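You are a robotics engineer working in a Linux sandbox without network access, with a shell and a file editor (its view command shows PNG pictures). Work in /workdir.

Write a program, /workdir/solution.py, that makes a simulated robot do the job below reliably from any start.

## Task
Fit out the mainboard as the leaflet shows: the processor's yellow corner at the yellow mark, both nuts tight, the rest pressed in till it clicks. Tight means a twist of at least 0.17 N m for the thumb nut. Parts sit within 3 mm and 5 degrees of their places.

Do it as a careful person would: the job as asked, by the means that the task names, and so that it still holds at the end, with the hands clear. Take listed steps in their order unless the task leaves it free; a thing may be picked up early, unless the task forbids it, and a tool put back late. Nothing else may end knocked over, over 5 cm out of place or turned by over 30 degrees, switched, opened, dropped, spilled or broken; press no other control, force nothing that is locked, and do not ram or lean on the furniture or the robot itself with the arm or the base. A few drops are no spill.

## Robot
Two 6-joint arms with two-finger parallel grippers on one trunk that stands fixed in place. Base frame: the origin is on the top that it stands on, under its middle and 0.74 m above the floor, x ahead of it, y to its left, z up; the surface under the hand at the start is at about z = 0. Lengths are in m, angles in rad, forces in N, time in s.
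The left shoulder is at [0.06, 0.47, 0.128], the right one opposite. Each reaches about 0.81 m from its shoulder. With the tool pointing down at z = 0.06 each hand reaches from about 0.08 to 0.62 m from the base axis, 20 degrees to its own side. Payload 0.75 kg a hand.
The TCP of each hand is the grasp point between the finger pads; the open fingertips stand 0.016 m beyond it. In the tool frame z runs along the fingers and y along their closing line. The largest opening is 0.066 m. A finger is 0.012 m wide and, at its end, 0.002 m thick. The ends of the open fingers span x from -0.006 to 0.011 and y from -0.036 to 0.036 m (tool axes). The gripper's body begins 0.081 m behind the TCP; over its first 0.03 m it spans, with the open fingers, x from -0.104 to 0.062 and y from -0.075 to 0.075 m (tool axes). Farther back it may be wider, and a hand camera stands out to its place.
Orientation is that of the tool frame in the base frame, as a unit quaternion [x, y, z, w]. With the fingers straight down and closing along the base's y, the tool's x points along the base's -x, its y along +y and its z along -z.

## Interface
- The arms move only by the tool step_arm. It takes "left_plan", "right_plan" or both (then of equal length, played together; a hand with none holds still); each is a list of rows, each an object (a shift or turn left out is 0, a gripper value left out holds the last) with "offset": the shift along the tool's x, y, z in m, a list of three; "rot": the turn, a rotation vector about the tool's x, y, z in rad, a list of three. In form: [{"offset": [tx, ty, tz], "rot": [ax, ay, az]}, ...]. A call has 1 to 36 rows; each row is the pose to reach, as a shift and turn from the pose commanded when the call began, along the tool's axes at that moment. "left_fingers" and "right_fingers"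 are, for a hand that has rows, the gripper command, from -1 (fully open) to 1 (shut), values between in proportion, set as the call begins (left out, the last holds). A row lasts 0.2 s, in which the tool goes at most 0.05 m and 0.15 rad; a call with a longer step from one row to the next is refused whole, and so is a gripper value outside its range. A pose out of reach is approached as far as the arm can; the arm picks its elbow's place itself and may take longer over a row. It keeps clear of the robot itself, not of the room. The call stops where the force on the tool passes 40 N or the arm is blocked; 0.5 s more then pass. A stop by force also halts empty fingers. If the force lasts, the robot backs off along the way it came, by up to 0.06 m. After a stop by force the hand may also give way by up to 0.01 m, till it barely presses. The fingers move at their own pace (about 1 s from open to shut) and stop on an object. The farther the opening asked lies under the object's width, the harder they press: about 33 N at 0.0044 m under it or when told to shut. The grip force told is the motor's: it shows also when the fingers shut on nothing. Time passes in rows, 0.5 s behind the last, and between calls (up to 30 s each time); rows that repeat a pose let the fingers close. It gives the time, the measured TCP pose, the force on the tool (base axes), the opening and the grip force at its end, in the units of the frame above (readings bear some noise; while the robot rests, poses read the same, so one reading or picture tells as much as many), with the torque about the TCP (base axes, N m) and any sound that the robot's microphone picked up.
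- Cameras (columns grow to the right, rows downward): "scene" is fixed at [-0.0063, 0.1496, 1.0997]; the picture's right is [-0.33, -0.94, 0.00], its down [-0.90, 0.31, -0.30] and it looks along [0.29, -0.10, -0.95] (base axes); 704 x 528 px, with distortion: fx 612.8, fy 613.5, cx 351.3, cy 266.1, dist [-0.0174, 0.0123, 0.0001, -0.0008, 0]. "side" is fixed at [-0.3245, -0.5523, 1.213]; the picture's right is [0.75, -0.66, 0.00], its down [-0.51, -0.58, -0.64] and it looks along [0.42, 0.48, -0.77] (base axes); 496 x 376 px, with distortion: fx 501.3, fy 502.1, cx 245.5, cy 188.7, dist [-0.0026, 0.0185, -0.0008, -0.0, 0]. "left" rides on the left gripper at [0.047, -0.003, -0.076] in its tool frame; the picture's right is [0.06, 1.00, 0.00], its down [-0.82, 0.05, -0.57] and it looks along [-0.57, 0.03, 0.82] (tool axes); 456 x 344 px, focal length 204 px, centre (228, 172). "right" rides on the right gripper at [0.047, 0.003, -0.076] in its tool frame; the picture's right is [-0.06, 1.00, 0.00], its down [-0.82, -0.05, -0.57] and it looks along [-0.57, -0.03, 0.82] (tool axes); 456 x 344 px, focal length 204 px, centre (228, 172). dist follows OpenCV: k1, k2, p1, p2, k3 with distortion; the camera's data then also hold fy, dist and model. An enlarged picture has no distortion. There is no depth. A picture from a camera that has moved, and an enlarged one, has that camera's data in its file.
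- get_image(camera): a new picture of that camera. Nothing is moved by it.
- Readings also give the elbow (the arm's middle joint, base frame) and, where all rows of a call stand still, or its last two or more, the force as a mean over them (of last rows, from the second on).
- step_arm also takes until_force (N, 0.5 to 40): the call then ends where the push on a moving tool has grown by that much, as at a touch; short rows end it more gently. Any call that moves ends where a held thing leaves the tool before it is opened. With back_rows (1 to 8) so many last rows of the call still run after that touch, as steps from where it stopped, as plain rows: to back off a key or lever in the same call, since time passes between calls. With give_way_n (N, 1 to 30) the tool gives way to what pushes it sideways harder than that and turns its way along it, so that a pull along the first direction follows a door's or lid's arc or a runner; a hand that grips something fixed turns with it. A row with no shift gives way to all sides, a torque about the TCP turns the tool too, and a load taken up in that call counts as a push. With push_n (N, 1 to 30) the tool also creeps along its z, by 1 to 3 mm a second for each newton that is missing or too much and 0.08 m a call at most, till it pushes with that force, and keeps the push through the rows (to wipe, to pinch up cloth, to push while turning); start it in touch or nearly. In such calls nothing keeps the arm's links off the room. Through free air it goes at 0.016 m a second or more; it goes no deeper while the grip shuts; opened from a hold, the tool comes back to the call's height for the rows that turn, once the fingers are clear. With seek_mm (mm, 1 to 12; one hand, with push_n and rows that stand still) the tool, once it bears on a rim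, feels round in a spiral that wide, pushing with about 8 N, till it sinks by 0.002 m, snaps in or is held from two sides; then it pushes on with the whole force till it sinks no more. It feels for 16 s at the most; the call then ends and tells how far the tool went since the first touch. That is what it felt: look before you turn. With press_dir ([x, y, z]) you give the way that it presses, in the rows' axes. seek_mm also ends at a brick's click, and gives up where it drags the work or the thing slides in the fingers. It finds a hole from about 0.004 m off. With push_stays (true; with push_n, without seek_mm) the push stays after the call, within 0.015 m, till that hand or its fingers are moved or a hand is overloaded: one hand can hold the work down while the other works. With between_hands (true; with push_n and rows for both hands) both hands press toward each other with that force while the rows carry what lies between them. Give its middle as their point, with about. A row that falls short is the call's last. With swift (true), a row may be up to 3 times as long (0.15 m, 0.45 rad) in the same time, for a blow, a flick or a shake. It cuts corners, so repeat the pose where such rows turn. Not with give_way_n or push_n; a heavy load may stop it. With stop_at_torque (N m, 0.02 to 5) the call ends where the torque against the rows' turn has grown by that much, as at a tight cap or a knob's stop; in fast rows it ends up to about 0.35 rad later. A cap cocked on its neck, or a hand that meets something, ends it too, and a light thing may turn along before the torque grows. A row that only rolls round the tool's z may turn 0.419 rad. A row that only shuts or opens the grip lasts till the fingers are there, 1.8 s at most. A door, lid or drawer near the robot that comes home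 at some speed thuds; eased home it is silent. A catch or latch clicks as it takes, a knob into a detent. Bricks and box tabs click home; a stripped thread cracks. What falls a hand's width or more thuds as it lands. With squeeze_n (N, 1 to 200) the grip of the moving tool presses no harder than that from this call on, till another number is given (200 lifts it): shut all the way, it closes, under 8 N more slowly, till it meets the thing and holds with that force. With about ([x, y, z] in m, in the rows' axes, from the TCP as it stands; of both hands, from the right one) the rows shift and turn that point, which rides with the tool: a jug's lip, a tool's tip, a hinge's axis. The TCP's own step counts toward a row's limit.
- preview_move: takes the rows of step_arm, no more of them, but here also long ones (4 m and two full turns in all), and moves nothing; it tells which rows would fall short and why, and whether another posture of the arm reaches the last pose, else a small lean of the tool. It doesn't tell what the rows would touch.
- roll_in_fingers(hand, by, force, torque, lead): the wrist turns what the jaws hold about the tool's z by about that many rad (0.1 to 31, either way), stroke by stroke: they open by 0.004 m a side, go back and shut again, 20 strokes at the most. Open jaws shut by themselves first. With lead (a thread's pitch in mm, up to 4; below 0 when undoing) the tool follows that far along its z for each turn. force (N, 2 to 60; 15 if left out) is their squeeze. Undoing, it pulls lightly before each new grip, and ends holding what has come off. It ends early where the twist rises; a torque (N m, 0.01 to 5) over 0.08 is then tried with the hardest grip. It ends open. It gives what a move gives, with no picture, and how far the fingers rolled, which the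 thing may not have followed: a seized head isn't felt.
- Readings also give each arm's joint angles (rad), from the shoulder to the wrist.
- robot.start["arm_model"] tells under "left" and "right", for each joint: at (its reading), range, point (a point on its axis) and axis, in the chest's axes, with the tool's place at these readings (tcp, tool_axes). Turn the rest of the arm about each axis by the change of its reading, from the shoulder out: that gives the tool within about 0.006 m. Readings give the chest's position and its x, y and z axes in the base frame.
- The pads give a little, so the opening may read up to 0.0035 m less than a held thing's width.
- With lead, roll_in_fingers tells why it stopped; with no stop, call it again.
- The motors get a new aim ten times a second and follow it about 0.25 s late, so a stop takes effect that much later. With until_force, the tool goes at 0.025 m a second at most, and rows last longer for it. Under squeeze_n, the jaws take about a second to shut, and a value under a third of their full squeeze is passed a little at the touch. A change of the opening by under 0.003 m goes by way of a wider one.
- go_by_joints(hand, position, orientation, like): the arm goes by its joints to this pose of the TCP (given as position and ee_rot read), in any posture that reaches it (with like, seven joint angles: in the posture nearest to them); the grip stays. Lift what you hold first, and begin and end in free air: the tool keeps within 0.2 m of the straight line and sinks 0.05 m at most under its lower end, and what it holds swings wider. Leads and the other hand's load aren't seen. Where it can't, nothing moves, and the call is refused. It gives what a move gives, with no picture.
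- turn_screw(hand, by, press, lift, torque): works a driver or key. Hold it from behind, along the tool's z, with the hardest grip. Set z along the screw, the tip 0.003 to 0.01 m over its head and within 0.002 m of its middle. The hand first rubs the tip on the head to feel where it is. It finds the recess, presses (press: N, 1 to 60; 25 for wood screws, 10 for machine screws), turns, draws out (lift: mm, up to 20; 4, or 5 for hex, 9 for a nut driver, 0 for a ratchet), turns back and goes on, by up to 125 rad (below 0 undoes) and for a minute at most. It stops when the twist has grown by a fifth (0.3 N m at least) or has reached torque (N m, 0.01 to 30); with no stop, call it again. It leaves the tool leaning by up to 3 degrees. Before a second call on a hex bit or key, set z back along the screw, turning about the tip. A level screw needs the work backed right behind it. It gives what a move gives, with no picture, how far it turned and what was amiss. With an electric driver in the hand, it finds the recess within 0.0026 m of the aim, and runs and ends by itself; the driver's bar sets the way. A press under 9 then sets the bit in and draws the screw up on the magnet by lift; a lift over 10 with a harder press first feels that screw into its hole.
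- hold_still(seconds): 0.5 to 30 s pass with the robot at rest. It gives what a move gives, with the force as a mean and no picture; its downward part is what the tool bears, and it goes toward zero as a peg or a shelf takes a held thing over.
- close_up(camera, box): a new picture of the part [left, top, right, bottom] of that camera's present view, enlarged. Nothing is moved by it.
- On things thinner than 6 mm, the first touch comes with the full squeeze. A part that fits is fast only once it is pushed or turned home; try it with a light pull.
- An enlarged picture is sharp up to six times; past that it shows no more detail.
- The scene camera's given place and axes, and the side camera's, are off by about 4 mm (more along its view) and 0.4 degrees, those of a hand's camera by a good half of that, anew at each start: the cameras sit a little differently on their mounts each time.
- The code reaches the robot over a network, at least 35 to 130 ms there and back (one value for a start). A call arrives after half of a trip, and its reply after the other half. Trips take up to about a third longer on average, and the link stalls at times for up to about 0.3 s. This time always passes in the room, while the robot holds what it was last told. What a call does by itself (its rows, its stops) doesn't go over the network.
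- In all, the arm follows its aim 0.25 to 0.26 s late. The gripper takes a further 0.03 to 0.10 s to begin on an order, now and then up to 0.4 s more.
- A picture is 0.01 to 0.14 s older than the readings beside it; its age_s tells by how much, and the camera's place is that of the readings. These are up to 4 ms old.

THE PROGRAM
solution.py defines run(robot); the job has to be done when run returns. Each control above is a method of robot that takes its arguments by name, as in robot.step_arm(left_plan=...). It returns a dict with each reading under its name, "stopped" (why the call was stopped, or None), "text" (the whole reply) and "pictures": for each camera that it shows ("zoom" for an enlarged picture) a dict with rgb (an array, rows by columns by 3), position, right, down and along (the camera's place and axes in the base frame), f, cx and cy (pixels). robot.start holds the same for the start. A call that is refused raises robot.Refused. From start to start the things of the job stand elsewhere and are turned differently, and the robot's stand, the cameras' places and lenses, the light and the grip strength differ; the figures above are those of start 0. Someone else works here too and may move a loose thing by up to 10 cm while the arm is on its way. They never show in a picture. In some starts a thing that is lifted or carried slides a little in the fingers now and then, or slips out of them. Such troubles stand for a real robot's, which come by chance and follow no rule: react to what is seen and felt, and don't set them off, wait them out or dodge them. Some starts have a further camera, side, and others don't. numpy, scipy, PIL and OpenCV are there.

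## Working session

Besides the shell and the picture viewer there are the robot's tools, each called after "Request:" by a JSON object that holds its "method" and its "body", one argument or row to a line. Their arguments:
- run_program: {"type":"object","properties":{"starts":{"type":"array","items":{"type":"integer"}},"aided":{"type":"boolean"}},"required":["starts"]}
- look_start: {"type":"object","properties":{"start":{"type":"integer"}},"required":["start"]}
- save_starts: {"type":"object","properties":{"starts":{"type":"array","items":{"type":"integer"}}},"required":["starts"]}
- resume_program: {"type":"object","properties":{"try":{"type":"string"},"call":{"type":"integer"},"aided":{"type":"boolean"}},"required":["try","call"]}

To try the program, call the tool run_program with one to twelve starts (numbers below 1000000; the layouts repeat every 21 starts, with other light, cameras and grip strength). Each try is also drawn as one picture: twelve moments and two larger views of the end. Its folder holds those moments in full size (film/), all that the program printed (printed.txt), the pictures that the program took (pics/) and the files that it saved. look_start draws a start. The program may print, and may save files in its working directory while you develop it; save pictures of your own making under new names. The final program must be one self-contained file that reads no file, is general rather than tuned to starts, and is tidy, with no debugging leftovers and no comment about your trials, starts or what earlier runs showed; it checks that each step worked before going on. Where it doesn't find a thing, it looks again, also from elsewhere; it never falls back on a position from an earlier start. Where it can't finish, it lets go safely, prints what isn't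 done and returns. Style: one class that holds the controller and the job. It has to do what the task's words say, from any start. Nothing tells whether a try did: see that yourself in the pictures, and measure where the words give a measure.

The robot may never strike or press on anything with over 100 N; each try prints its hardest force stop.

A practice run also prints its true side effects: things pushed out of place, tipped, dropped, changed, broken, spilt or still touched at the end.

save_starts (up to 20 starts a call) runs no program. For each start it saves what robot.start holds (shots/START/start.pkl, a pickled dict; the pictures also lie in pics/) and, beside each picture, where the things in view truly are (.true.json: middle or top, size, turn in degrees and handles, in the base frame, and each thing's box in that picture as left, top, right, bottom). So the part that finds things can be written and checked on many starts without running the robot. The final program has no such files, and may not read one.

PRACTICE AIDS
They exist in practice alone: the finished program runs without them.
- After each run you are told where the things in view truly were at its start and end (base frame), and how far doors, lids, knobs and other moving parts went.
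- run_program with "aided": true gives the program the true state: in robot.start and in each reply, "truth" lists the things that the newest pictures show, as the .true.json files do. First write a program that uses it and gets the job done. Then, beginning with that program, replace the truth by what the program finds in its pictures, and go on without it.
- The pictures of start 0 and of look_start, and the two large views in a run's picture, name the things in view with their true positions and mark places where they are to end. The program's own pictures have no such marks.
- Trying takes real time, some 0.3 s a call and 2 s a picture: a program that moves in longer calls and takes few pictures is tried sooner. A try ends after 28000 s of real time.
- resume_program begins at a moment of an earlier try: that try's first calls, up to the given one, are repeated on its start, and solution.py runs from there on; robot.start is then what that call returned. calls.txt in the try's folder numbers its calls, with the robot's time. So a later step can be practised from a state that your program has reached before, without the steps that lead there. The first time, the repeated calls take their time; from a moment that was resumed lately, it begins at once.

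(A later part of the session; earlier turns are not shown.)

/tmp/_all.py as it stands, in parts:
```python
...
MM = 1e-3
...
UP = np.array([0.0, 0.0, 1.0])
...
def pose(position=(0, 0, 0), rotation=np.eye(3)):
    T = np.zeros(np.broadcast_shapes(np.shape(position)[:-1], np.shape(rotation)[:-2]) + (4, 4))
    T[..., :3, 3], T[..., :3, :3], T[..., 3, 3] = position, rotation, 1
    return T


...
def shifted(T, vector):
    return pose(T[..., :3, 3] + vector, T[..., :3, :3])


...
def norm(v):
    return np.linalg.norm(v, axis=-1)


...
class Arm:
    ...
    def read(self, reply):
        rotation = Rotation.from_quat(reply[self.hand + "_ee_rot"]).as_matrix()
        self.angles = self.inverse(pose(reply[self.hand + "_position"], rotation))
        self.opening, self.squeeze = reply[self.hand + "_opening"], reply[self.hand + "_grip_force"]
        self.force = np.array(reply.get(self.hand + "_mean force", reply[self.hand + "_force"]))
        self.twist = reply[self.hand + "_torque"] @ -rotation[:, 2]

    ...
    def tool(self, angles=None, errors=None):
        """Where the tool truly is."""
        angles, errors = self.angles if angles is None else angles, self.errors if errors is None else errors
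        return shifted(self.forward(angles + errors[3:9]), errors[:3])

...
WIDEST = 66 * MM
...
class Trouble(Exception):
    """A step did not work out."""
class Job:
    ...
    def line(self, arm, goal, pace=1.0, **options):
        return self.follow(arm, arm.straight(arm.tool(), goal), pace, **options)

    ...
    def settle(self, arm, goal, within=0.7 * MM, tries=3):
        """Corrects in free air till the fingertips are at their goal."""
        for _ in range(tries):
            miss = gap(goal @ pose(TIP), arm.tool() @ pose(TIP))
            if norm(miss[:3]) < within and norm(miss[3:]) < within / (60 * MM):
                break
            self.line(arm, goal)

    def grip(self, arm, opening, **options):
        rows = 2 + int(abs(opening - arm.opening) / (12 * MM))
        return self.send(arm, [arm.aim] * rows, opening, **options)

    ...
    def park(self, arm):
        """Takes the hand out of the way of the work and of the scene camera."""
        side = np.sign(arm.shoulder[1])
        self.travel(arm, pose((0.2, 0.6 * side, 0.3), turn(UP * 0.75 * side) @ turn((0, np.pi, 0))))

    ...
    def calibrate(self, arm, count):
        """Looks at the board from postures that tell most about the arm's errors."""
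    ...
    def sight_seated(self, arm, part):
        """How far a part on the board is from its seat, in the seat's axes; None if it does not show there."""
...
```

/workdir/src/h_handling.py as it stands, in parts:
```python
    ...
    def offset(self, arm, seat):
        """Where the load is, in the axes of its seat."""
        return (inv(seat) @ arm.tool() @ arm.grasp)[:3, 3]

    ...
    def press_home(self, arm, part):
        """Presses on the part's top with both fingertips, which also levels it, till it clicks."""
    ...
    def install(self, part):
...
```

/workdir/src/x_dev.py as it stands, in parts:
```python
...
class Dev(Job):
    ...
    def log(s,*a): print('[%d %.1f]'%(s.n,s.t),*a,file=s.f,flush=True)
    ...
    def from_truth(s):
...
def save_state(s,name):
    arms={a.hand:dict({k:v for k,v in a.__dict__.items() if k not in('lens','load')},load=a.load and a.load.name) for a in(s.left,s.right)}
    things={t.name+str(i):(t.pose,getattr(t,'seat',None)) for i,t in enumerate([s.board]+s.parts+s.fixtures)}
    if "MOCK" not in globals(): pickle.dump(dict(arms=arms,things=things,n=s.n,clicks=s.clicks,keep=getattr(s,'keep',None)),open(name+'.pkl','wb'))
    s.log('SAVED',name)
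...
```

```bash
cd /workdir; cat src/h_handling.py src/i_nuts.py src/x_dev.py; cat /tmp/x8.py
```

```text
    # ------------------------------------------------------------ taking hold

    def strain(self, arm, T):
        """How awkward it is to bring the tool down to T; infinite where the arm cannot."""
        angles = arm.solve(T)
        room = np.minimum(arm.room(angles), arm.room(arm.solve(shifted(T, UP * 0.05))))
        return np.where(room > 0.04, abs(angles[..., 3]) + abs(angles[..., 5]) / 4 + 0.1 / (abs(room) + 0.05), np.inf)

    def elbow_room(self, part, T, width):
        """The opening that keeps the fingers best clear of the part and all else at T, and by how much."""
        openings = np.minimum(width + np.array([16, 12, 8, 5]) * MM, WIDEST)
        clear = [min((opening - width) / 2, self.clearance(apply(T, hand_skin(opening, 5)), 8 * MM, part, part.stand))
                 for opening in openings]
        return openings[np.argmax(np.array(clear) + 0.05 * openings)], max(clear)

    def choose_grasp(self, arm, part, grasps, goals):
        """The best (grasp, goal) for taking the part from where it is to one of the goals, or None."""
        tools = np.array([grasp.tool for grasp in grasps])
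        costs = [grasp.cost for grasp in grasps] + self.strain(arm, part.pose @ tools)
        costs = np.array([costs + self.strain(arm, goal @ tools) for goal in goals])
        best, choice = np.inf, None
        for g, k in zip(*np.unravel_index(np.argsort(costs, None)[:150], costs.shape)):
            if costs[g, k] >= best:
                break
            cost = costs[g, k]
            for T in (part.pose, goals[g]):
                clear = self.elbow_room(part, T @ tools[k], grasps[k].width)[1]
                cost += max(0, 4 * MM - clear) / (2 * MM) if clear > -2.5 * MM else np.inf
            if cost < best:
                best, choice = cost, (grasps[k], goals[g])
        return choice

    def take(self, arm, part, grasp, rise=0.4, lean=0.1):
        """Shuts the fingers on the part, guided by sight; its height (mm) and tilt (degrees) are in so much doubt."""
        opening = self.elbow_room(part, part.pose @ grasp.tool, grasp.width)[0]
        depth = (part.shape.corners @ grasp.out).max() - apply(grasp.tool, TIP) @ grasp.out
        self.travel(arm, part.pose @ shifted(grasp.tool, grasp.out * max(0.05, depth + 0.025)), WIDEST)
        for doubt, distance, pace in ((6, depth + 6 * MM, 1.0), (2, 0, 0.4)):
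            if not self.sight_part(arm, part, spread(doubt, doubt, rise, lean)):
                raise Trouble("it is not where it was seen")
            if self.line(arm, part.pose @ shifted(grasp.tool, grasp.out * distance), pace, opening=opening):
                raise Trouble("the hand does not get there")
        self.settle(arm, part.pose @ grasp.tool, 1.0 * MM, 2)
        self.log('at grasp', mmdeg(gap(part.pose @ grasp.tool, arm.tool())), arm.force)
        self.grip(arm, 0)
        self.log('gripped', arm.opening, arm.squeeze, 'width', grasp.width)
        if not -5 * MM < arm.opening - grasp.width < 9 * MM:
            raise Trouble("the fingers did not get hold of it")
        arm.load, arm.grasp = part, inv(arm.tool()) @ part.pose

    def pick(self, arm, part, grasp):
        self.take(arm, part, grasp, *((3, 3) if abs(part.pose[2, 2]) < 0.9 else ()))
        self.line(arm, shifted(arm.tool(), UP * 0.05), 0.5)
        self.check_hold(arm)

    def check_hold(self, arm):
        if arm.opening < 2 * MM:
            raise Trouble("it has slipped out of the fingers")

    def let_go(self, arm, way=UP * 0.045):
        part = arm.load
        part.pose = arm.tool() @ arm.grasp
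        self.ease(arm)
        self.grip(arm, self.elbow_room(part, arm.tool(), arm.opening + 1 * MM)[0])
        arm.load = None
        self.line(arm, shifted(arm.tool(), way), 0.6)

    def fetch(self, part):
        """Gets the part into the left hand, fit for putting it in. Returns the seat that suits the grasp."""
        goals = [self.board.pose @ seat for seat in part.seats]
        for _ in range(3):
            choice = self.choose_grasp(self.left, part, part.grasps, goals)
            if choice:
                self.pick(self.left, part, choice[0])
                return inv(self.board.pose) @ choice[1]
            if self.hand_over(part, goals):
                return part.seats[0]
            self.lay_anew(part)
        raise Trouble("there is no way to take it")

    def hand_over(self, part, goals):
        """Takes a lying part by one end with the right hand and gives it to the left. Returns whether that can be done."""
        left, right = self.left, self.right
        ends = [grasp for grasp in part.flats if abs(apply(grasp.tool, TIP)[0]) > 0.03
                and grasp.tool[0, 2] * grasp.tool[0, 3] < 0.003 and grasp.out @ part.pose[2, :3] > 0.7]
        if not ends:
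            return False
        meeting = pose((0.27, 0, 0.12), turn(-X * np.pi / 4) @ turn(UP * np.pi * (ends[0].out[1] > 0)))
        choice = self.choose_grasp(right, part, ends, [meeting])
        if not choice:
            return False
        self.park(left)
        self.pick(right, part, choice[0])
        self.travel(right, meeting @ inv(right.grasp))
        if not self.sight_load(right, self.look(right, apply(right.tool() @ right.grasp, part.surroundings))):
            raise Trouble("it is no longer in the fingers")
        giver = Thing("hand", Shape(fingers(right.opening, 2).solids + HAND_BODY.solids), right.tool())
        part.pose, right.load = right.tool() @ right.grasp, None
        self.fixtures.append(giver)
        try:
            choice = self.choose_grasp(left, part, part.grasps, goals)
            if not choice:
                raise Trouble("the left hand cannot take it over")
            self.log('take over', apply(choice[0].tool, TIP) * 1e3, choice[0].tool[:3, 2], self.elbow_room(part, part.pose @ choice[0].tool, choice[0].width))
            self.take(left, part, choice[0], 5, 1.5)
        finally:
            self.fixtures.remove(giver)
            right.load = None if left.load else part
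        self.grip(right, WIDEST)
        self.line(right, right.tool() @ pose((0, 0, -0.06)), 0.6)
        self.park(right)
        self.check_hold(left)
        return True

    def lay_anew(self, part):
        """Moves a lying part to a free place that both hands reach."""
        grasps = [grasp for grasp in part.flats if grasp.out @ part.pose[2, :3] > 0.7]
        for arm, other in ((self.right, self.left), (self.left, self.right)) if grasps else ():
            lying = turn(X * np.pi / 2 * grasps[0].out[1])
            lying = pose(-lying @ part.shape.middle * (1, 1, 0) + UP * 6.5 * MM, lying)
            goals = [flat_pose(x, y, 0, yaw) @ lying for x in (0.15, 0.19, 0.23) for y in (-0.06, -0.03, 0, 0.025)
                     for yaw in np.arange(8) * np.pi / 4]
            goals = [T for T in goals if self.clearance(apply(T, part.skin) + UP * 0.015, 0.012, part) >= 0.012
                     and self.clearance(apply(T, part.skin) * (1, 1, 0) + UP * 0.012, 0.012, part) >= 0.012]
            choice = goals and self.choose_grasp(arm, part, grasps, goals)
            if choice:
                self.park(other)
                self.pick(arm, part, choice[0])
                goal = choice[1] @ choice[0].tool
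                self.travel(arm, shifted(goal, UP * 0.03))
                self.line(arm, goal, 0.3, wrench=np.zeros(6))
                self.let_go(arm)
                part.pose = choice[1]
                return
        raise Trouble("neither hand can take it")

    # ------------------------------------------------------------ putting in

    def line_up(self, arm, seat):
        """Brings the load just over its seat, by sight. Returns the seat's pose as the arm sees it."""
        part = arm.load
        self.travel(arm, shifted(self.board.pose @ seat, UP * (part.rim + 0.03)) @ inv(arm.grasp))
        for _ in range(2):
            self.check_hold(arm)
            near = apply(arm.tool() @ arm.grasp, part.surroundings)
            views = [self.look(arm), self.look(arm, np.vstack([near, apply(self.board.pose @ seat, part.surroundings)]))]
            old = arm.grasp
            if not self.sight_load(arm, views[1]):
                raise Trouble("it is no longer in the fingers")
            self.log('grasp change', mmdeg(gap(arm.grasp, old)))
            place = self.need_board(arm, views) @ seat
            goal = shifted(place, UP * (part.rim + 5 * MM)) @ inv(arm.grasp)
            self.line(arm, goal, 0.5)
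            self.settle(arm, goal)
        return place

    def offset(self, arm, seat):
        """Where the load is, in the axes of its seat."""
        return (inv(seat) @ arm.tool() @ arm.grasp)[:3, 3]

    def touch_down(self, arm, seat):
        """Sets the load lightly on its seat, again and again till it lands true. Returns whether it did."""
        part, lead, clicks = arm.load, np.zeros(3), self.clicks
        for _ in range(6):
            over, under = (shifted(seat, lead + UP * (part.rim + z * MM)) @ inv(arm.grasp) for z in (4, -2.5))
            if lead.any():
                self.line(arm, shifted(arm.tool(), UP * max(over[2, 3] - arm.tool()[2, 3], 3 * MM)), 0.4)
            if norm(gap(over, arm.tool())[:2]) > 0.7 * MM:
                self.line(arm, over, 0.4)
            self.line(arm, under, 0.12, wrench=np.zeros(6))
            miss = self.offset(arm, seat)
            self.log('touch', where(self, arm, seat), arm.force)
            if self.clicks > clicks or abs(miss[:2]).max() < (0.9 if miss[2] > part.rim - 1.8 * MM else 1.6) * MM:
                return True
            lead[:2] -= 0.4 * (seat[:3, :3] @ miss)[:2]
        return False

    def lower(self, arm, seat):
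        """Lets the load down from where it has touched, as far as it goes under a light push. Returns its height."""
        height = self.offset(arm, seat)[2]
        for _ in range(8):
            here = arm.tool() @ arm.grasp
            goal = pose(here[:3, 3] - UP * np.clip(height + 2 * MM, 2 * MM, 7 * MM), seat[:3, :3]) @ inv(arm.grasp)
            self.line(arm, goal, 0.12, wrench=np.zeros(6))
            if self.offset(arm, seat)[2] > height - 1.5 * MM:
                self.push(arm, goal, 3, np.eye(3)[:2] * 1.5)
            before, height = height, self.offset(arm, seat)[2]
            if height > before - 1.5 * MM:
                break
        self.log('  lower', where(self, arm, seat), arm.force, tz(self, arm.load, seat[:3, 3]))
        self.ease(arm)
        return height

    def press_in(self, arm, seat):
        """Presses the load in from where it has touched down, till it clicks. Returns whether it has entered."""
        part, clicks = arm.load, self.clicks
        size = (part.shape.high - part.shape.low)[:2]
        sway = seat[:3, :2].T * np.maximum(size / size.max(), 0.4)[:, None] * np.clip(size.max() / 0.025, 1.5, 4)
        arm.jolted = True
        for force in np.arange(5, min(part.force, 0.8 * arm.squeeze), 6):
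            here = arm.tool() @ arm.grasp
            stopped = self.push(arm, pose(here[:3, 3] - UP * MM, seat[:3, :3]) @ inv(arm.grasp), force,
                                sway * min(1, force / 10))
            miss = self.offset(arm, seat)
            self.log('  bear', force, where(self, arm, seat), arm.force, tz(self, part, seat[:3, 3]))
            if self.clicks > clicks or stopped or miss[2] < -2 * MM or abs(miss[:2]).max() > 3 * MM:
                break
        self.ease(arm)
        return self.clicks > clicks or (miss[2] < max(0.6 * part.rim, 2.5 * MM) and abs(miss[:2]).max() < 3 * MM)

    def press_home(self, arm, part):
        """Presses on the part's top with both fingertips, which also levels it, till it clicks."""
        thumbs = min(part.thumbs, key=lambda way: way.cost + self.strain(arm, part.pose @ way.tool))
        self.travel(arm, shifted(part.pose @ thumbs.tool, UP * 0.03), thumbs.width)
        goal, clicks = self.need_board(arm, [self.look(arm)]) @ part.seat @ thumbs.tool, self.clicks
        self.line(arm, shifted(goal, UP * 9 * MM), 0.5)
        self.settle(arm, shifted(goal, UP * 9 * MM))
        self.line(arm, goal, 0.12, wrench=np.zeros(6))
        start = arm.tool()
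        for force in part.force * np.array([0.25, 0.5, 0.75, 1, 1]):
            stopped = self.push(arm, pose(np.r_[start[:2, 3], arm.tool()[2, 3] - MM], goal[:3, :3]), force, np.zeros((2, 3)))
            self.log('  thumbs', force, mmdeg(gap(arm.tool(), goal)), arm.force, tz(self, part, part.pose[:3, 3]))
            if self.clicks > clicks or stopped or norm(gap(arm.tool(), start)[:2]) > 4 * MM:
                break
        self.ease(arm)
        self.line(arm, shifted(arm.tool(), UP * 0.045), 0.6)
        self.grip(arm, WIDEST)

    def put_in(self, arm, seat):
        """Brings the load into its seat and lets go. A try that misses is made again, a little to one side."""
        part, clicks = arm.load, self.clicks
        longest = np.argmax((part.shape.high - part.shape.low)[:2])
        for wander in (0, 0, 0.8, -0.8, 0, 1.5, -1.5):
            place = self.line_up(arm, seat)
            if self.touch_down(arm, place @ pose(np.eye(3)[longest] * wander * MM)):
                if part.force:
                    entered = self.clicks > clicks or self.press_in(arm, place)
                else:
                    entered = self.lower(arm, place) < max(0.55 * part.rim, 1.8 * MM)
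                if entered:
                    self.let_go(arm)
                    part.seat, part.pose = seat, self.board.pose @ seat
                    return place
            self.log('RETRY', tz(self, part, place[:3, 3]))
            self.line(arm, shifted(arm.tool(), UP * (part.rim + 0.015 - self.offset(arm, place)[2])), 0.3)
        raise Trouble("it does not go in")

    def install(self, part):
        arm, clicks = self.left, self.clicks
        place = self.put_in(arm, self.fetch(part))
        if part.shape is NUT:
            return self.screw_tight(arm, part, place)
        self.grip(arm, WIDEST)
        for _ in range(3):
            miss = self.sight_seated(arm, part)
            if miss is None or norm(miss[:2]) > 2.7 * MM or miss[2] > 0.6 * part.rim + 2 * MM:
                raise Trouble("it does not sit in its place")
            if self.clicks > clicks or not part.force:
                return
            self.press_home(arm, part)
        raise Trouble("it does not click")

    # ------------------------------------------------------------ the nuts

    def roll(self, arm, angle, step=0.4, **options):
        """Turns the hand about its own axis by the last joint alone."""
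        turns = np.linspace(0, angle, 2 + int(abs(angle) / step))[1:]
        return self.play(arm, arm.aim + np.outer(np.r_[0, turns], np.eye(6)[5]), **options)

    def spin_down(self, arm, seat, top, strokes):
        """Runs the nut down its thread with both fingertips on its top. Returns the height of its top."""
        for _ in range(strokes):
            above = pose(np.r_[seat[:2, 3], top + TIP[2] + 4 * MM], turn(X * np.pi))
            above = arm.tool(np.r_[arm.solve(above)[:5], -2.75])
            self.line(arm, pose(above[:3, 3], arm.tool()[:3, :3]), 0.3)
            self.roll(arm, -2.75 - arm.angles[5], opening=13 * MM)
            self.settle(arm, above, 1.2 * MM)
            self.line(arm, shifted(above, -UP * 6 * MM), 0.15, rest=0, wrench=np.r_[-3 * UP, 0, 0, 0])
            self.roll(arm, 5.5)
            top = max(apply(arm.tool(), TIP)[2], seat[2, 3] + NUT.high[2])
            self.log('  spun', (apply(arm.tool(), TIP) - seat[:3, 3]) / MM, arm.force)
        return top

    def tighten(self, arm, part, seat, top):
        """Turns the nut by short, hard strokes beside the cooler. Returns whether it bore the twist asked for."""
        holds = [pose(np.r_[seat[:2, 3], top + TIP[2] - 5 * MM], self.board.pose[:3, :3] @ turn(UP * yaw) @ turn(X * np.pi))
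                 for yaw in (np.pi / 2, -np.pi / 2)]
        hold = min(holds, key=lambda T: self.strain(arm, T)) @ pose(rotation=turn(-UP * 0.2))
        self.line(arm, shifted(arm.tool(), UP * 8 * MM), 0.3)
        self.roll(arm, arm.solve(hold)[5] - arm.angles[5], opening=30 * MM)
        self.settle(arm, shifted(hold, UP * 11 * MM))
        self.line(arm, hold, 0.2)
        firm = 0
        for stroke in range(14):
            self.settle(arm, hold, 1.2 * MM, 2)
            self.grip(arm, 0)
            held = arm.opening > 20 * MM
            stopped = self.roll(arm, 0.4, 0.21, stop_at_torque=0.25)
            firm += held and ("torque" in str(stopped) or arm.twist > 0.21)
            self.log('  stroke', held, stopped and stopped[:50], '%.2f' % arm.twist, tz(self, part, seat[:3, 3]))
            self.grip(arm, 30 * MM)
            if firm >= 4 or (stroke >= 4 and not firm):
                break
            self.roll(arm, arm.solve(hold)[5] - arm.angles[5])
        self.line(arm, shifted(arm.tool(), UP * 12 * MM), 0.3)
        return firm >= 4

    def screw_tight(self, arm, part, seat):
        top = seat[2, 3] + NUT.high[2] + 5 * MM
        for strokes in (8, 2, 3, 3):
            top = self.spin_down(arm, seat, top, strokes)
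            if self.tighten(arm, part, seat, top) and top < seat[2, 3] + NUT.high[2] + 2.5 * MM:
                self.line(arm, shifted(arm.tool(), UP * 0.035), 0.6)
                return
        raise Trouble("it does not get tight")
import pickle, time, os, traceback
np.set_printoptions(precision=2,suppress=True,linewidth=220)
LEAF=Shape([taper(block(0,0,193,420,0,0,"hidden"),block(0,0,8,420,265,265,"hidden"))])
POLE=Shape([disc(0,0,48,0,30,"hidden"),disc(0,0,20,30,500,"hidden")])
def truth_pose(t):
    c=np.array(t['centre']); R=turn(UP*t['yaw']*DEG)@turn([t['tilt']*DEG,0,0])
    return pose(c-R@[0,0,t['size'][2]/2],R)
class Dev(Job):
    def __init__(s,robot):
        super().__init__(robot); s.f=open('log.txt','w'); s.notes=[]; s.n=0; s.t=robot.start['time']; s.calls=[]; s.truth={}; s.quiet=True
        class R:
            def __getattr__(_,name):
                if name in('start','Refused'): return getattr(robot,name)
                def f(**k):
                    r=getattr(robot,name)(**k); s.n+=1; s.t=r.get('time',s.t); s.last=r
                    if name in('get_image','close_up') and 'heard' in r.get('text',''): s.log('IMAGE heard',r['text'][-200:])
                    for t in r.get('truth') or []: s.truth.setdefault(t['name'],[]).append((s.n,t))
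                    return r
                return f
        s.robot=R()
    def log(s,*a): print('[%d %.1f]'%(s.n,s.t),*a,file=s.f,flush=True)
    def call(s,control,**k):
        r=super().call(control,**k)
        s.calls.append((s.n,control,{a:b for a,b in k.items() if 'plan' not in a},s.left.aim.copy(),s.left.angles.copy(),s.left.force,r['text']))
        extra=[l for l in r['text'].splitlines() if not l.startswith(('left_','right_','time','chest','truth','left joints allow','right joints allow','stops so far'))]
        if extra or r['stopped']: s.log('  reply',control,r['stopped'],'|',' '.join(extra)[:400])
        return r
    def note(s,what,arm,views,fit,others):
        s.notes.append(dict(n=s.n,what=what,hand=arm and arm.hand,views=[(np.clip(v.rgb,0,255).astype(np.uint8),v.f,v.centre,v.pose.copy()) for v in views],pose=fit.pose,score=fit.score,
            others=[([k for k,v in globals().items() if v is sh] or [sh.solids],T) for sh,T in others],tool=arm and arm.tool(),angles=arm and arm.angles,opening=arm and arm.opening))
        s.log('fit',len(s.notes)-1,what,'score %.2f count %d'%(fit.score,fit.count),'sd',np.sqrt(np.diag(fit.covariance))/np.r_[[MM]*3,[DEG]*3])
    def from_truth(s):
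        T={}
        import sys; sys.path.insert(0,'/workdir/tools'); from lay import layout
        c=[t for t in s.robot.start['truth'] if t['name'] in('processor cooler','cooler fan','chip heat sink')][0]
        L=[l for l in map(layout,range(20)) if any(norm(np.array(t['centre'])-c['centre'])<.002 and t['name']==c['name'] for t in l)][0]
        for t in L: T.setdefault(t['name'],[]).append(t)
        s.board.pose=truth_pose(T['mainboard test rig'][0]); s.board.pose[2,3]=0
        names={'processor':'processor','cooler':'processor cooler','nut':'thumb nut','beeper':'beeper','fan':'cooler fan','module':'memory module','network card':'network card','sound card':'sound card','sink':'chip heat sink','stick':'boot stick'}
        for p in s.parts:
            n=[v for k,v in names.items() if p.name.endswith(k)][0]
            if T.get(n):
                t=T[n].pop(); p.pose=truth_pose(t); p.true_name=n
                if 'card' in n and t['tilt']==90: p.pose=p.pose@pose(rotation=turn(UP*-2.5*DEG))
        s.fixtures+=[Thing('leaflet',LEAF,flat_pose(.62,.18)),Thing('pole',POLE,np.eye(4))]
        if s.parts[0].pose is not None: s.fixtures.append(Thing('rest',REST,s.parts[0].pose)); s.parts[0].stand=s.fixtures[-1]
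        H=s.parts[-1].pose@pose((-.046,-.03,-.005)); s.fixtures.append(Thing('holder',HOLDER,H))
    def dump(s):
        if "MOCK" in globals(): return
        pickle.dump(dict(notes=s.notes,calls=s.calls,truth=s.truth),open('log.pkl','wb'))
def mmdeg(g): return g/np.r_[[MM]*3,[DEG]*3]
def run(robot):
    s=revive(robot,*RESUME) if 'RESUME' in globals() else Dev(robot)
    try: experiment(s)
    except Exception: s.log(traceback.format_exc()); print("CRASH")
    s.dump()

def where(s,a,seat): return mmdeg(gap(inv(seat)@a.tool()@a.grasp,np.eye(4)))
def save_state(s,name):
    arms={a.hand:dict({k:v for k,v in a.__dict__.items() if k not in('lens','load')},load=a.load and a.load.name) for a in(s.left,s.right)}
    things={t.name+str(i):(t.pose,getattr(t,'seat',None)) for i,t in enumerate([s.board]+s.parts+s.fixtures)}
    if "MOCK" not in globals(): pickle.dump(dict(arms=arms,things=things,n=s.n,clicks=s.clicks,keep=getattr(s,'keep',None)),open(name+'.pkl','wb'))
    s.log('SAVED',name)
def revive(robot,run,name):
    """a Dev for resume_program from a state saved in an earlier run"""
    import sys,glob; sys.path.insert(0,'/workdir/tools'); from lay import layout
    i=int(run.split('start')[1])
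    class F:
        start=pickle.load(open(f'/workdir/shots/{i}/start.pkl','rb'))
        def __getattr__(_,n): return getattr(robot,n)
    F.start['truth']=layout(i); s=Dev(F()); s.from_truth(); S=pickle.load(open(f'/workdir/runs/{run}/{name}.pkl','rb'))
    for a in(s.left,s.right): a.__dict__.update(S['arms'][a.hand]); a.load=a.load and [p for p in s.parts if p.name==a.load][0]
    for k,t in enumerate([s.board]+s.parts+s.fixtures): t.pose,t.seat=S['things'][t.name+str(k)]
    s.keep=S['keep']; s.n=S['n']; return s
def tz(s,p,P):
    s.call('hold_still',seconds=.5); s.robot.get_image(camera='scene')
    return [(round(t['centre'][2]*1e3),t['tilt'],t['yaw']) for n,t in s.truth.get(p.true_name,[]) if n==s.n and norm(np.array(t['centre'][:2])-P[:2])<.02]
def experiment(s):
    s.from_truth(); a=s.left
    s.park(s.right); s.calibrate(a,6); s.log('errors',a.errors*1e3); s.park(a); s.calibrate(s.right,6); s.log('errors',s.right.errors*1e3,np.sqrt(np.diag(s.right.covariance))*1e3); s.park(s.right)
    for p in sorted(s.parts[8:10],key=lambda p:-abs(p.pose[2,2])):
        try:
            s.log('=====',p.name); s.install(p); s.log('DONE',p.name)
        except Trouble as e:
            s.log('TROUBLE',e); 
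            if a.load or s.right.load: return
```

```bash
cd /workdir; python3 - <<'E'
import re
p='src/h_handling.py'; s=open(p).read()
s=s.replace('''        arm.jolted = True
        for force in np.arange(5, min(part.force, 0.8 * arm.squeeze), 6):''','''        arm.jolted, first = True, self.offset(arm, seat)[2]
        for force in np.arange(5, min(part.force, max(0.85 * arm.squeeze, 18)), 6):''')
s=s.replace('''        return self.clicks > clicks or (miss[2] < max(0.6 * part.rim, 2.5 * MM) and abs(miss[:2]).max() < 3 * MM)
''','''        sunk = miss[2] < max(0.6 * part.rim, 2.5 * MM, min(first, part.rim + MM) - 1.5 * MM)
        return self.clicks > clicks or (sunk and abs(miss[:2]).max() < 2.5 * MM)
''')
s=s.replace('''    def press_home(self, arm, part):
        """Presses on the part's top with both fingertips, which also levels it, till it clicks."""''','''    def press_home(self, arm, part, height):
        """Presses on the top of a part that stands this high with both fingertips, which also levels it."""''')
s=s.replace('''        self.line(arm, shifted(goal, UP * 9 * MM), 0.5)
        self.settle(arm, shifted(goal, UP * 9 * MM))
        self.line(arm, goal, 0.12, wrench=np.zeros(6))
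''','''        self.line(arm, shifted(goal, UP * (height + 5 * MM)), 0.5)
        self.settle(arm, shifted(goal, UP * (height + 5 * MM)))
        self.line(arm, shifted(goal, UP * (height - MM)), 0.12, wrench=np.zeros(6))
''')
s=s.replace('''        for _ in range(3):
            miss = self.sight_seated(arm, part)
            if miss is None or norm(miss[:2]) > 2.7 * MM or miss[2] > 0.6 * part.rim + 2 * MM:
                raise Trouble("it does not sit in its place")
            if self.clicks > clicks or not part.force:
                return
            self.press_home(arm, part)
        raise Trouble("it does not click")''','''        for presses in range(5):
            miss = self.sight_seated(arm, part)
            if miss is None or norm(miss[:2]) > 2.7 * MM or miss[2] > 0.6 * part.rim + 2.5 * MM:
                raise Trouble("it does not sit in its place")
            if self.clicks > clicks or not part.force or (presses >= 2 and miss[2] < 1.2 * MM):
                return
            self.press_home(arm, part, max(miss[2], 0))
        raise Trouble("it does not click")''')
open(p,'w').write(s)
E
cat > /tmp/x9.py <<'E'
def experiment(s):
    s.from_truth(); a=s.left
    s.park(s.right); s.calibrate(a,6); s.log('errors',a.errors*1e3); s.park(a); s.calibrate(s.right,6); s.log('errors',s.right.errors*1e3,np.sqrt(np.diag(s.right.covariance))*1e3); s.park(s.right)
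    for p in s.parts[:8]+sorted(s.parts[8:10],key=lambda p:-abs(p.pose[2,2]))+s.parts[10:]:
        try:
            s.log('=====',p.name); save_state(s,p.name.replace(' ','_')); s.install(p); s.log('DONE',p.name)
        except Trouble as e:
            s.log('TROUBLE',e); 
            if a.load or s.right.load or p in s.parts[:2]: return
            s.grip(a,WIDEST); s.line(a,shifted(a.tool(),UP*.05))
    s.park(a)
E
python3 tools/build.py src/x_dev.py /tmp/x9.py; cat /tmp/sum.sh; cat tools/mock.py; time bash /tmp/sum.sh 4 7 | head -40
```

```text
1339 lines
cd /workdir; OMP_NUM_THREADS=1 python3 tools/mock.py "$@" | grep -v ^mock; for i in "$@"; do echo $i $(grep -E "===|TROU|NO |Error|take over|DONE|gripped" /tmp/mock$i/log.txt | sed 's/\[[^]]*\]//; s/=====//; s/gripped.*width/g/; s/memory module/ram/; s/DONE.*/OK;/; s/(np.float64.*//') | cut -c1-330; done
"""mock.py start... : runs solution.py against a kinematic stand-in (oracle vision, no physics); for logic and planning only"""
import sys, os, pickle, time, glob, json, numpy as np
sys.path.insert(0,'/workdir/tools'); from lay import layout
src=open('/workdir/solution.py').read(); G={'__name__':'sol'}; exec(compile(src,'/workdir/solution.py','exec'),G); globals().update({k:v for k,v in G.items() if k!='__name__'})
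SH={'processor':PROCESSOR,'processor cooler':COOLER,'thumb nut':NUT,'beeper':BEEPER,'cooler fan':FAN,'memory module':MEMORY,'network card':NETWORK_CARD,'sound card':SOUND_CARD,'chip heat sink':SINK,'boot stick':STICK,'mainboard test rig':BOARD,'card holder':HOLDER}
def tpose(t):
    R=turn(UP*t['yaw']*DEG)@turn([t['tilt']*DEG,0,0]); return pose(np.array(t['centre'])-R@[0,0,t['size'][2]/2],R)
KIT=kit()
class Mock:
    class Refused(Exception): pass
    def __init__(s,i):
        s.start=pickle.load(open(f'/workdir/shots/{i}/start.pkl','rb')); s.start['truth']=layout(i); s.t=0; s.n=0
        s.arm={h:Arm(h,s.start) for h in('left','right')}; s.T={h:a.forward(a.angles) for h,a in s.arm.items()}; s.open={h:.066 for h in s.arm}; s.held={h:None for h in s.arm}
        s.cmd={h:a.forward(a.angles-np.array([0,.014,.01,0,0,0])) for h,a in s.arm.items()}
        s.things=[[SH[t['name']],tpose(t),t['name']] for t in s.start['truth'] if t['name'] in SH]
        s.board=[x for x in s.things if x[0] is BOARD][0]; s.board[1][2,3]=0
    def reply(s,text='',stopped=None):
        r={'time':s.t,'stopped':stopped,'text':text}
        for h,T in s.T.items():
            r.update({h+'_position':list(T[:3,3]),h+'_ee_rot':list(Rotation.from_matrix(T[:3,:3]).as_quat()),h+'_opening':s.open[h],h+'_grip_force':30*bool(s.held[h]),h+'_force':[0,0,0],h+'_torque':[0,0,0]})
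        return r
    def put(s,h,T):
        s.T[h]=T
        if s.held[h]: s.held[h][0][1]=T@s.held[h][1]
    def fingers(s,h,o):
        T=s.T[h]
        if s.held[h]:
            if o>s.open[h]: s.held[h]=None; s.open[h]=o
            return
        for x in s.things:
            if x[0] in(BOARD,HOLDER): continue
            L=inv(x[1])@T; w=0
            for dz in np.arange(.015,.006,-.001):
              for sg in(1,-1):
                far,_=x[0].cast(apply(L,[.002,sg*s.open[h]/2,dz]),np.array([L[:3,:3]@[0,-sg,0]]))
                if far[0]<s.open[h]: w=max(w,2*(s.open[h]/2-far[0]))
            if w>o: s.open[h]=w; s.held[h]=(x,inv(T)@x[1]); return
        s.open[h]=o
    def step_arm(s,**k):
        text=''; stopped=None
        for h in s.arm:
            rows=k.get(h+'_plan')
            if not rows: continue
            if not 1<=len(rows)<=36: raise s.Refused('rows')
            if h+'_fingers' in k: s.fingers(h,.033*(1-k[h+'_fingers']))
            T0=s.cmd[h]; prev=T0; m=3 if k.get('swift') else 1
            for row in rows:
                A=pose(k.get('about',(0,0,0))); T=T0@A@pose(row.get('offset',(0,0,0)),turn(row.get('rot',(0,0,0))))@inv(A); g=gap(inv(prev)@T,np.eye(4))
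                if norm(g[:3])>.05*m or (norm(g[3:])>.15*m and not(norm(g[3:5])<1e-3 and abs(g[5])<.419)): raise s.Refused('long step %s'%g)
                a=s.arm[h]; q=a.inverse(T)
                if (q<a.low).any() or (q>a.high).any() or norm(gap(a.forward(q),T))>1e-3: text='out of reach %s'%q; break
                s.cmd[h]=T; s.put(h,a.forward(np.clip(a.inverse(s.T[h]),q+np.array([0,.014,.01,0,0,0])-a.PLAY,q+np.array([0,.014,.01,0,0,0])+a.PLAY))); prev=T; s.t+=.2
            text+=s.push(h)
            if 'until_force' in k: stopped='touch'
        s.t+=.6; return s.reply(text,stopped)
    def push(s,h):
        if s.held[h]:
            P=s.held[h][0][1]
            for p in KIT:
                S=s.board[1]@p.seats[0]
                if p.shape is s.held[h][0][0] and norm((S-P)[:2,3])<.006 and P[2,3]<S[2,3]+1e-4:
                    s.put(h,shifted(s.T[h],(S-P)[:3,3])); return 'heard: snap' if p.force else ''
        return ''
    def hold_still(s,seconds): s.t+=seconds; return s.reply()
    def roll_in_fingers(s,hand,**k): s.t+=5; s.held[hand]=None; s.open[hand]=.032; return s.reply('the twist rose')
    def pic(s,camera):
        p=dict(s.start['pictures'][camera])
        if camera in s.arm: C=s.T[camera]@s.arm[camera].mount; p.update(position=C[:3,3],right=C[:3,0],down=C[:3,1],along=C[:3,2])
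        return p
    def get_image(s,camera): return {'pictures':{camera:s.pic(camera)}}
    def close_up(s,camera,box): return {'pictures':{'zoom':s.pic(camera)}}
def play(i):
    m=Mock(i)
    class Oracle:
        def __init__(s,views,shape,guess,spread,others=(),tries=0):
            c=[x[1] for x in m.things if x[0] is shape and norm((x[1]-guess)[:3,3])<.03]; s.pose=guess; s.score=.8*bool(c); s.count=99; s.state=np.zeros(spread.shape[1]); s.covariance=np.diag([.2*MM]*3+[.2*DEG]*3)**2
            if c:
                T=min(c,key=lambda T:norm((T-guess)[:3,3])); n={NUT:12,BEEPER:12,FAN:4,SINK:2,COOLER:2,STICK:2}.get(shape,1)
                s.pose=min((T@flat_pose(0,0,0,2*np.pi*k/n) for k in range(n)),key=lambda T:norm(gap(T,guess)[3:]))
    G['Fit']=Oracle; G['MOCK']=m; os.makedirs(f'/tmp/mock{i}',exist_ok=True); os.chdir(f'/tmp/mock{i}'); t=time.time(); G['run'](m)
    print('mock',i,'sim %.0f s, cpu %.0f s'%(m.t,time.time()-t)); return m
if __name__=='__main__':
    for i in sys.argv[1:]: play(int(i))
4 processor g 0.03 OK; cooler g 0.052000000000000005 OK; first nut g 0.024 TROUBLE it does not get tight second nut g 0.024 TROUBLE it does not get tight beeper g 0.0136 OK; fan g 0.0498 OK; first ram g 0.0067 OK; second ram g 0.0067 OK; network card g 0.008 OK; sound card g 0.05 take over [ 0. 0. 27.] [-0.1 0. -0.99] g 0.008 OK
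7 processor g 0.03 OK; cooler g 0.052000000000000005 OK; first nut g 0.024 TROUBLE it does not get tight second nut g 0.024 TROUBLE it does not get tight beeper g 0.0136 OK; fan g 0.0498 OK; first ram g 0.0067 OK; second ram g 0.0067 OK; sound card g 0.05 g 0.05 take over [ 0. 0. 27.] [-0.1 0. -0.99] g 0.008 OK; network card g 0
real	0m22.571s
user	0m22.298s
sys	0m0.246s
```

Request:
{"method": "run_program", "body": {
  "starts": [4,7,1,12],
  "aided": true
}}

```text
start 4: the program ran to its end; ended at 261 s after 203 calls; force stops 0; side effects: rig cpu is still touched; picture: runs/035_start4/film.png
truly, at the start (base frame, m): mainboard test rig middle [0.269, 0.185, 0.026], turned -89.0 degrees; processor middle [0.285, 0.343, 0.017], turned -80.0 degrees; processor cooler middle [0.297, 0.481, 0.021], turned -97.0 degrees; thumb nut middle [0.473, 0.323, 0.008], turned -121.0 degrees; thumb nut middle [0.434, 0.432, 0.008], turned 133.0 degrees; cooler fan middle [0.525, 0.468, 0.008], turned 151.0 degrees; memory module middle [0.388, 0.02, 0.028], turned -96.0 degrees; memory module middle [0.384, -0.02, 0.028], turned -96.0 degrees; network card middle [0.296, 0.0, 0.038], turned -96.0 degrees; sound card middle [0.393, -0.106, 0.006], turned -180.0 degrees; chip heat sink middle [0.419, 0.348, 0.008], turned 28.0 degrees; boot stick middle [0.38, -0.055, 0.029], turned -96.0 degrees; beeper middle [0.072, 0.245, 0.007], turned 167.0 degrees; card holder middle [0.355, -0.007, 0.008], turned -96.0 degrees; ball top middle [0.334, -0.145, 0.016], turned -96.0 degrees; small orange button middle [0.395, -0.185, 0.015], turned -90.0 degrees
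truly, at the end (base frame, m): mainboard test rig middle [0.269, 0.185, 0.026], turned -89.0 degrees; processor middle [0.29, 0.208, 0.039], turned -89.0 degrees; processor cooler middle [0.297, 0.481, 0.021], turned -97.0 degrees; thumb nut middle [0.473, 0.323, 0.008], turned -121.0 degrees; thumb nut middle [0.434, 0.432, 0.008], turned 133.0 degrees; cooler fan middle [0.525, 0.468, 0.008], turned 151.0 degrees; memory module middle [0.388, 0.02, 0.028], turned -96.0 degrees; memory module middle [0.384, -0.02, 0.028], turned -96.0 degrees; network card middle [0.296, 0.0, 0.038], turned -96.0 degrees; sound card middle [0.393, -0.106, 0.006], turned -180.0 degrees; chip heat sink middle [0.419, 0.348, 0.008], turned 28.0 degrees; boot stick middle [0.38, -0.055, 0.029], turned -96.0 degrees; beeper middle [0.072, 0.245, 0.007], turned 167.0 degrees; processor rest middle [0.284, 0.343, 0.007], turned -80.0 degrees; card holder middle [0.355, -0.007, 0.008], turned -96.0 degrees; arcade stick case middle [0.33, -0.44, 0.026], turned -90.0 degrees

start 7: the program ran to its end; ended at 583 s after 410 calls; force stops 0; side effects: rig nut0 is still touched; picture: runs/035_start7/film.png
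truly, at the start (base frame, m): mainboard test rig middle [0.33, 0.17, 0.026], turned -90.0 degrees; processor middle [0.303, 0.368, 0.017], turned -126.0 degrees; processor cooler middle [0.137, 0.108, 0.021], turned 42.0 degrees; thumb nut middle [0.383, 0.35, 0.008], turned -132.0 degrees; thumb nut middle [0.293, 0.428, 0.008], turned 119.0 degrees; cooler fan middle [0.497, 0.454, 0.008], turned -167.0 degrees; memory module middle [0.412, -0.016, 0.028], turned -91.0 degrees; memory module middle [0.411, -0.056, 0.028], turned -91.0 degrees; network card middle [0.222, -0.09, 0.006], turned -120.0 degrees; sound card middle [0.461, 0.095, 0.011], turned -80.0 degrees; chip heat sink middle [0.174, 0.339, 0.008], turned 6.0 degrees; boot stick middle [0.41, -0.092, 0.029], turned -91.0 degrees; beeper middle [0.474, 0.179, 0.007], turned -134.0 degrees; card holder middle [0.381, -0.045, 0.008], turned -91.0 degrees; ball top middle [0.33, -0.175, 0.016], turned -90.0 degrees; small orange button middle [0.395, -0.185, 0.015], turned -90.0 degrees
truly, at the end (base frame, m): mainboard test rig middle [0.325, 0.179, 0.026], turned -99.0 degrees; processor middle [0.35, 0.197, 0.026], turned -99.0 degrees; processor cooler middle [0.349, 0.198, 0.05], turned 80.0 degrees; thumb nut middle [0.312, 0.192, 0.088], turned -120.0 degrees; thumb nut middle [0.392, 0.191, 0.042], turned 74.0 degrees; cooler fan middle [0.497, 0.454, 0.008], turned -167.0 degrees; memory module middle [0.412, -0.016, 0.028], turned -91.0 degrees; memory module middle [0.411, -0.056, 0.028], turned -91.0 degrees; network card middle [0.222, -0.09, 0.006], turned -120.0 degrees; sound card middle [0.462, 0.095, 0.006], turned -78.0 degrees; chip heat sink middle [0.174, 0.339, 0.008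], turned 6.0 degrees; boot stick middle [0.41, -0.092, 0.029], turned -91.0 degrees; beeper middle [0.474, 0.179, 0.007], turned -134.0 degrees; processor rest middle [0.303, 0.369, 0.007], turned -126.0 degrees; card holder middle [0.381, -0.045, 0.008], turned -91.0 degrees; leaflet middle [0.621, 0.126, 0.133], turned -93.0 degrees

start 1: the program ran to its end; ended at 1278 s after 987 calls; force stops 2, the hardest at 41 N; side effects: none; picture: runs/035_start1/film.png
truly, at the start (base frame, m): mainboard test rig middle [0.33, 0.17, 0.026], turned -90.0 degrees; processor middle [0.263, 0.34, 0.017], turned -93.0 degrees; processor cooler middle [0.394, 0.34, 0.021], turned -103.0 degrees; thumb nut middle [0.474, 0.154, 0.008], turned 32.0 degrees; thumb nut middle [0.485, 0.304, 0.008], turned 173.0 degrees; cooler fan middle [0.203, 0.409, 0.008], turned -85.0 degrees; memory module middle [0.396, -0.02, 0.028], turned -105.0 degrees; memory module middle [0.385, -0.059, 0.028], turned -105.0 degrees; network card middle [0.142, 0.024, 0.006], turned -178.0 degrees; sound card middle [0.168, 0.132, 0.006], turned -122.0 degrees; chip heat sink middle [0.166, 0.285, 0.008], turned -179.0 degrees; boot stick middle [0.376, -0.094, 0.029], turned -105.0 degrees; beeper middle [0.313, 0.427, 0.007], turned -63.0 degrees; arcade stick case middle [0.33, -0.44, 0.026], turned -90.0 degrees; leaflet middle [0.629, -0.44, 0.133], turned -90.0 degrees; shaft sleeve middle [0.395, -0.25, 0.016], turned -90.0 degrees
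truly, at the end (base frame, m): mainboard test rig middle [0.33, 0.17, 0.026], turned -90.0 degrees; processor middle [0.352, 0.192, 0.026], turned -90.0 degrees; processor cooler middle [0.351, 0.192, 0.05], turned -89.0 degrees; thumb nut middle [0.309, 0.192, 0.042], turned 60.0 degrees; thumb nut middle [0.395, 0.192, 0.042], turned -63.0 degrees; cooler fan middle [0.351, 0.192, 0.073], turned -90.0 degrees; memory module middle [0.348, 0.095, 0.039], turned -90.0 degrees; memory module middle [0.349, 0.125, 0.04], turned -90.0 degrees; network card middle [0.129, -0.058, 0.006], turned -178.0 degrees; sound card middle [0.278, 0.207, 0.042], turned -90.0 degrees; chip heat sink middle [0.261, 0.133, 0.029], turned -90.0 degrees; boot stick middle [0.376, -0.093, 0.029], turned -105.0 degrees; beeper middle [0.3, 0.149, 0.029], turned -117.0 degrees; card holder middle [0.359, -0.041, 0.008], turned -105.0 degrees; ball top middle [0.33, -0.175, 0.016], turned -90.0 degrees; address label middle [0.203, 0.645, 0.075], turned -90.0 degrees

start 12: the program ran to its end; ended at 1248 s after 886 calls; force stops 0; side effects: none; picture: runs/035_start12/film.png
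truly, at the start (base frame, m): mainboard test rig middle [0.347, 0.144, 0.026], turned 2.0 degrees; processor middle [0.186, 0.354, 0.017], turned -63.0 degrees; processor cooler middle [0.298, 0.417, 0.021], turned -86.0 degrees; thumb nut middle [0.36, 0.319, 0.008], turned 170.0 degrees; thumb nut middle [0.458, 0.347, 0.008], turned 109.0 degrees; cooler fan middle [0.45, 0.473, 0.008], turned -121.0 degrees; memory module middle [0.378, -0.014, 0.028], turned -88.0 degrees; memory module middle [0.379, -0.053, 0.028], turned -88.0 degrees; network card middle [0.197, 0.183, 0.006], turned -90.0 degrees; sound card middle [0.249, -0.047, 0.038], turned -88.0 degrees; chip heat sink middle [0.269, 0.497, 0.008], turned 0.0 degrees; boot stick middle [0.38, -0.089, 0.029], turned -88.0 degrees; beeper middle [0.243, 0.33, 0.007], turned -40.0 degrees; arcade stick case middle [0.33, -0.44, 0.026], turned -90.0 degrees; leaflet middle [0.629, -0.44, 0.133], turned -90.0 degrees; shaft sleeve middle [0.395, -0.25, 0.016], turned -90.0 degrees
truly, at the end (base frame, m): mainboard test rig middle [0.347, 0.144, 0.026], turned 2.0 degrees; processor middle [0.324, 0.165, 0.026], turned 2.0 degrees; processor cooler middle [0.324, 0.164, 0.05], turned -177.0 degrees; thumb nut middle [0.325, 0.122, 0.042], turned 61.0 degrees; thumb nut middle [0.323, 0.208, 0.042], turned 23.0 degrees; cooler fan middle [0.324, 0.164, 0.073], turned -178.0 degrees; memory module middle [0.421, 0.164, 0.039], turned 2.0 degrees; memory module middle [0.391, 0.163, 0.039], turned 2.0 degrees; network card middle [0.311, 0.095, 0.049], turned 2.0 degrees; sound card middle [0.309, 0.073, 0.054], turned 2.0 degrees; chip heat sink middle [0.386, 0.076, 0.029], turned -178.0 degrees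; boot stick middle [0.421, 0.078, 0.045], turned 2.0 degrees; beeper middle [0.368, 0.114, 0.029], turned -59.0 degrees; address label middle [0.203, 0.645, 0.075], turned -90.0 degrees; label feeder middle [0.246, 0.645, 0.038], turned -90.0 degrees; switch box middle [0.045, 0.63, 0.009], turned -90.0 degrees
```

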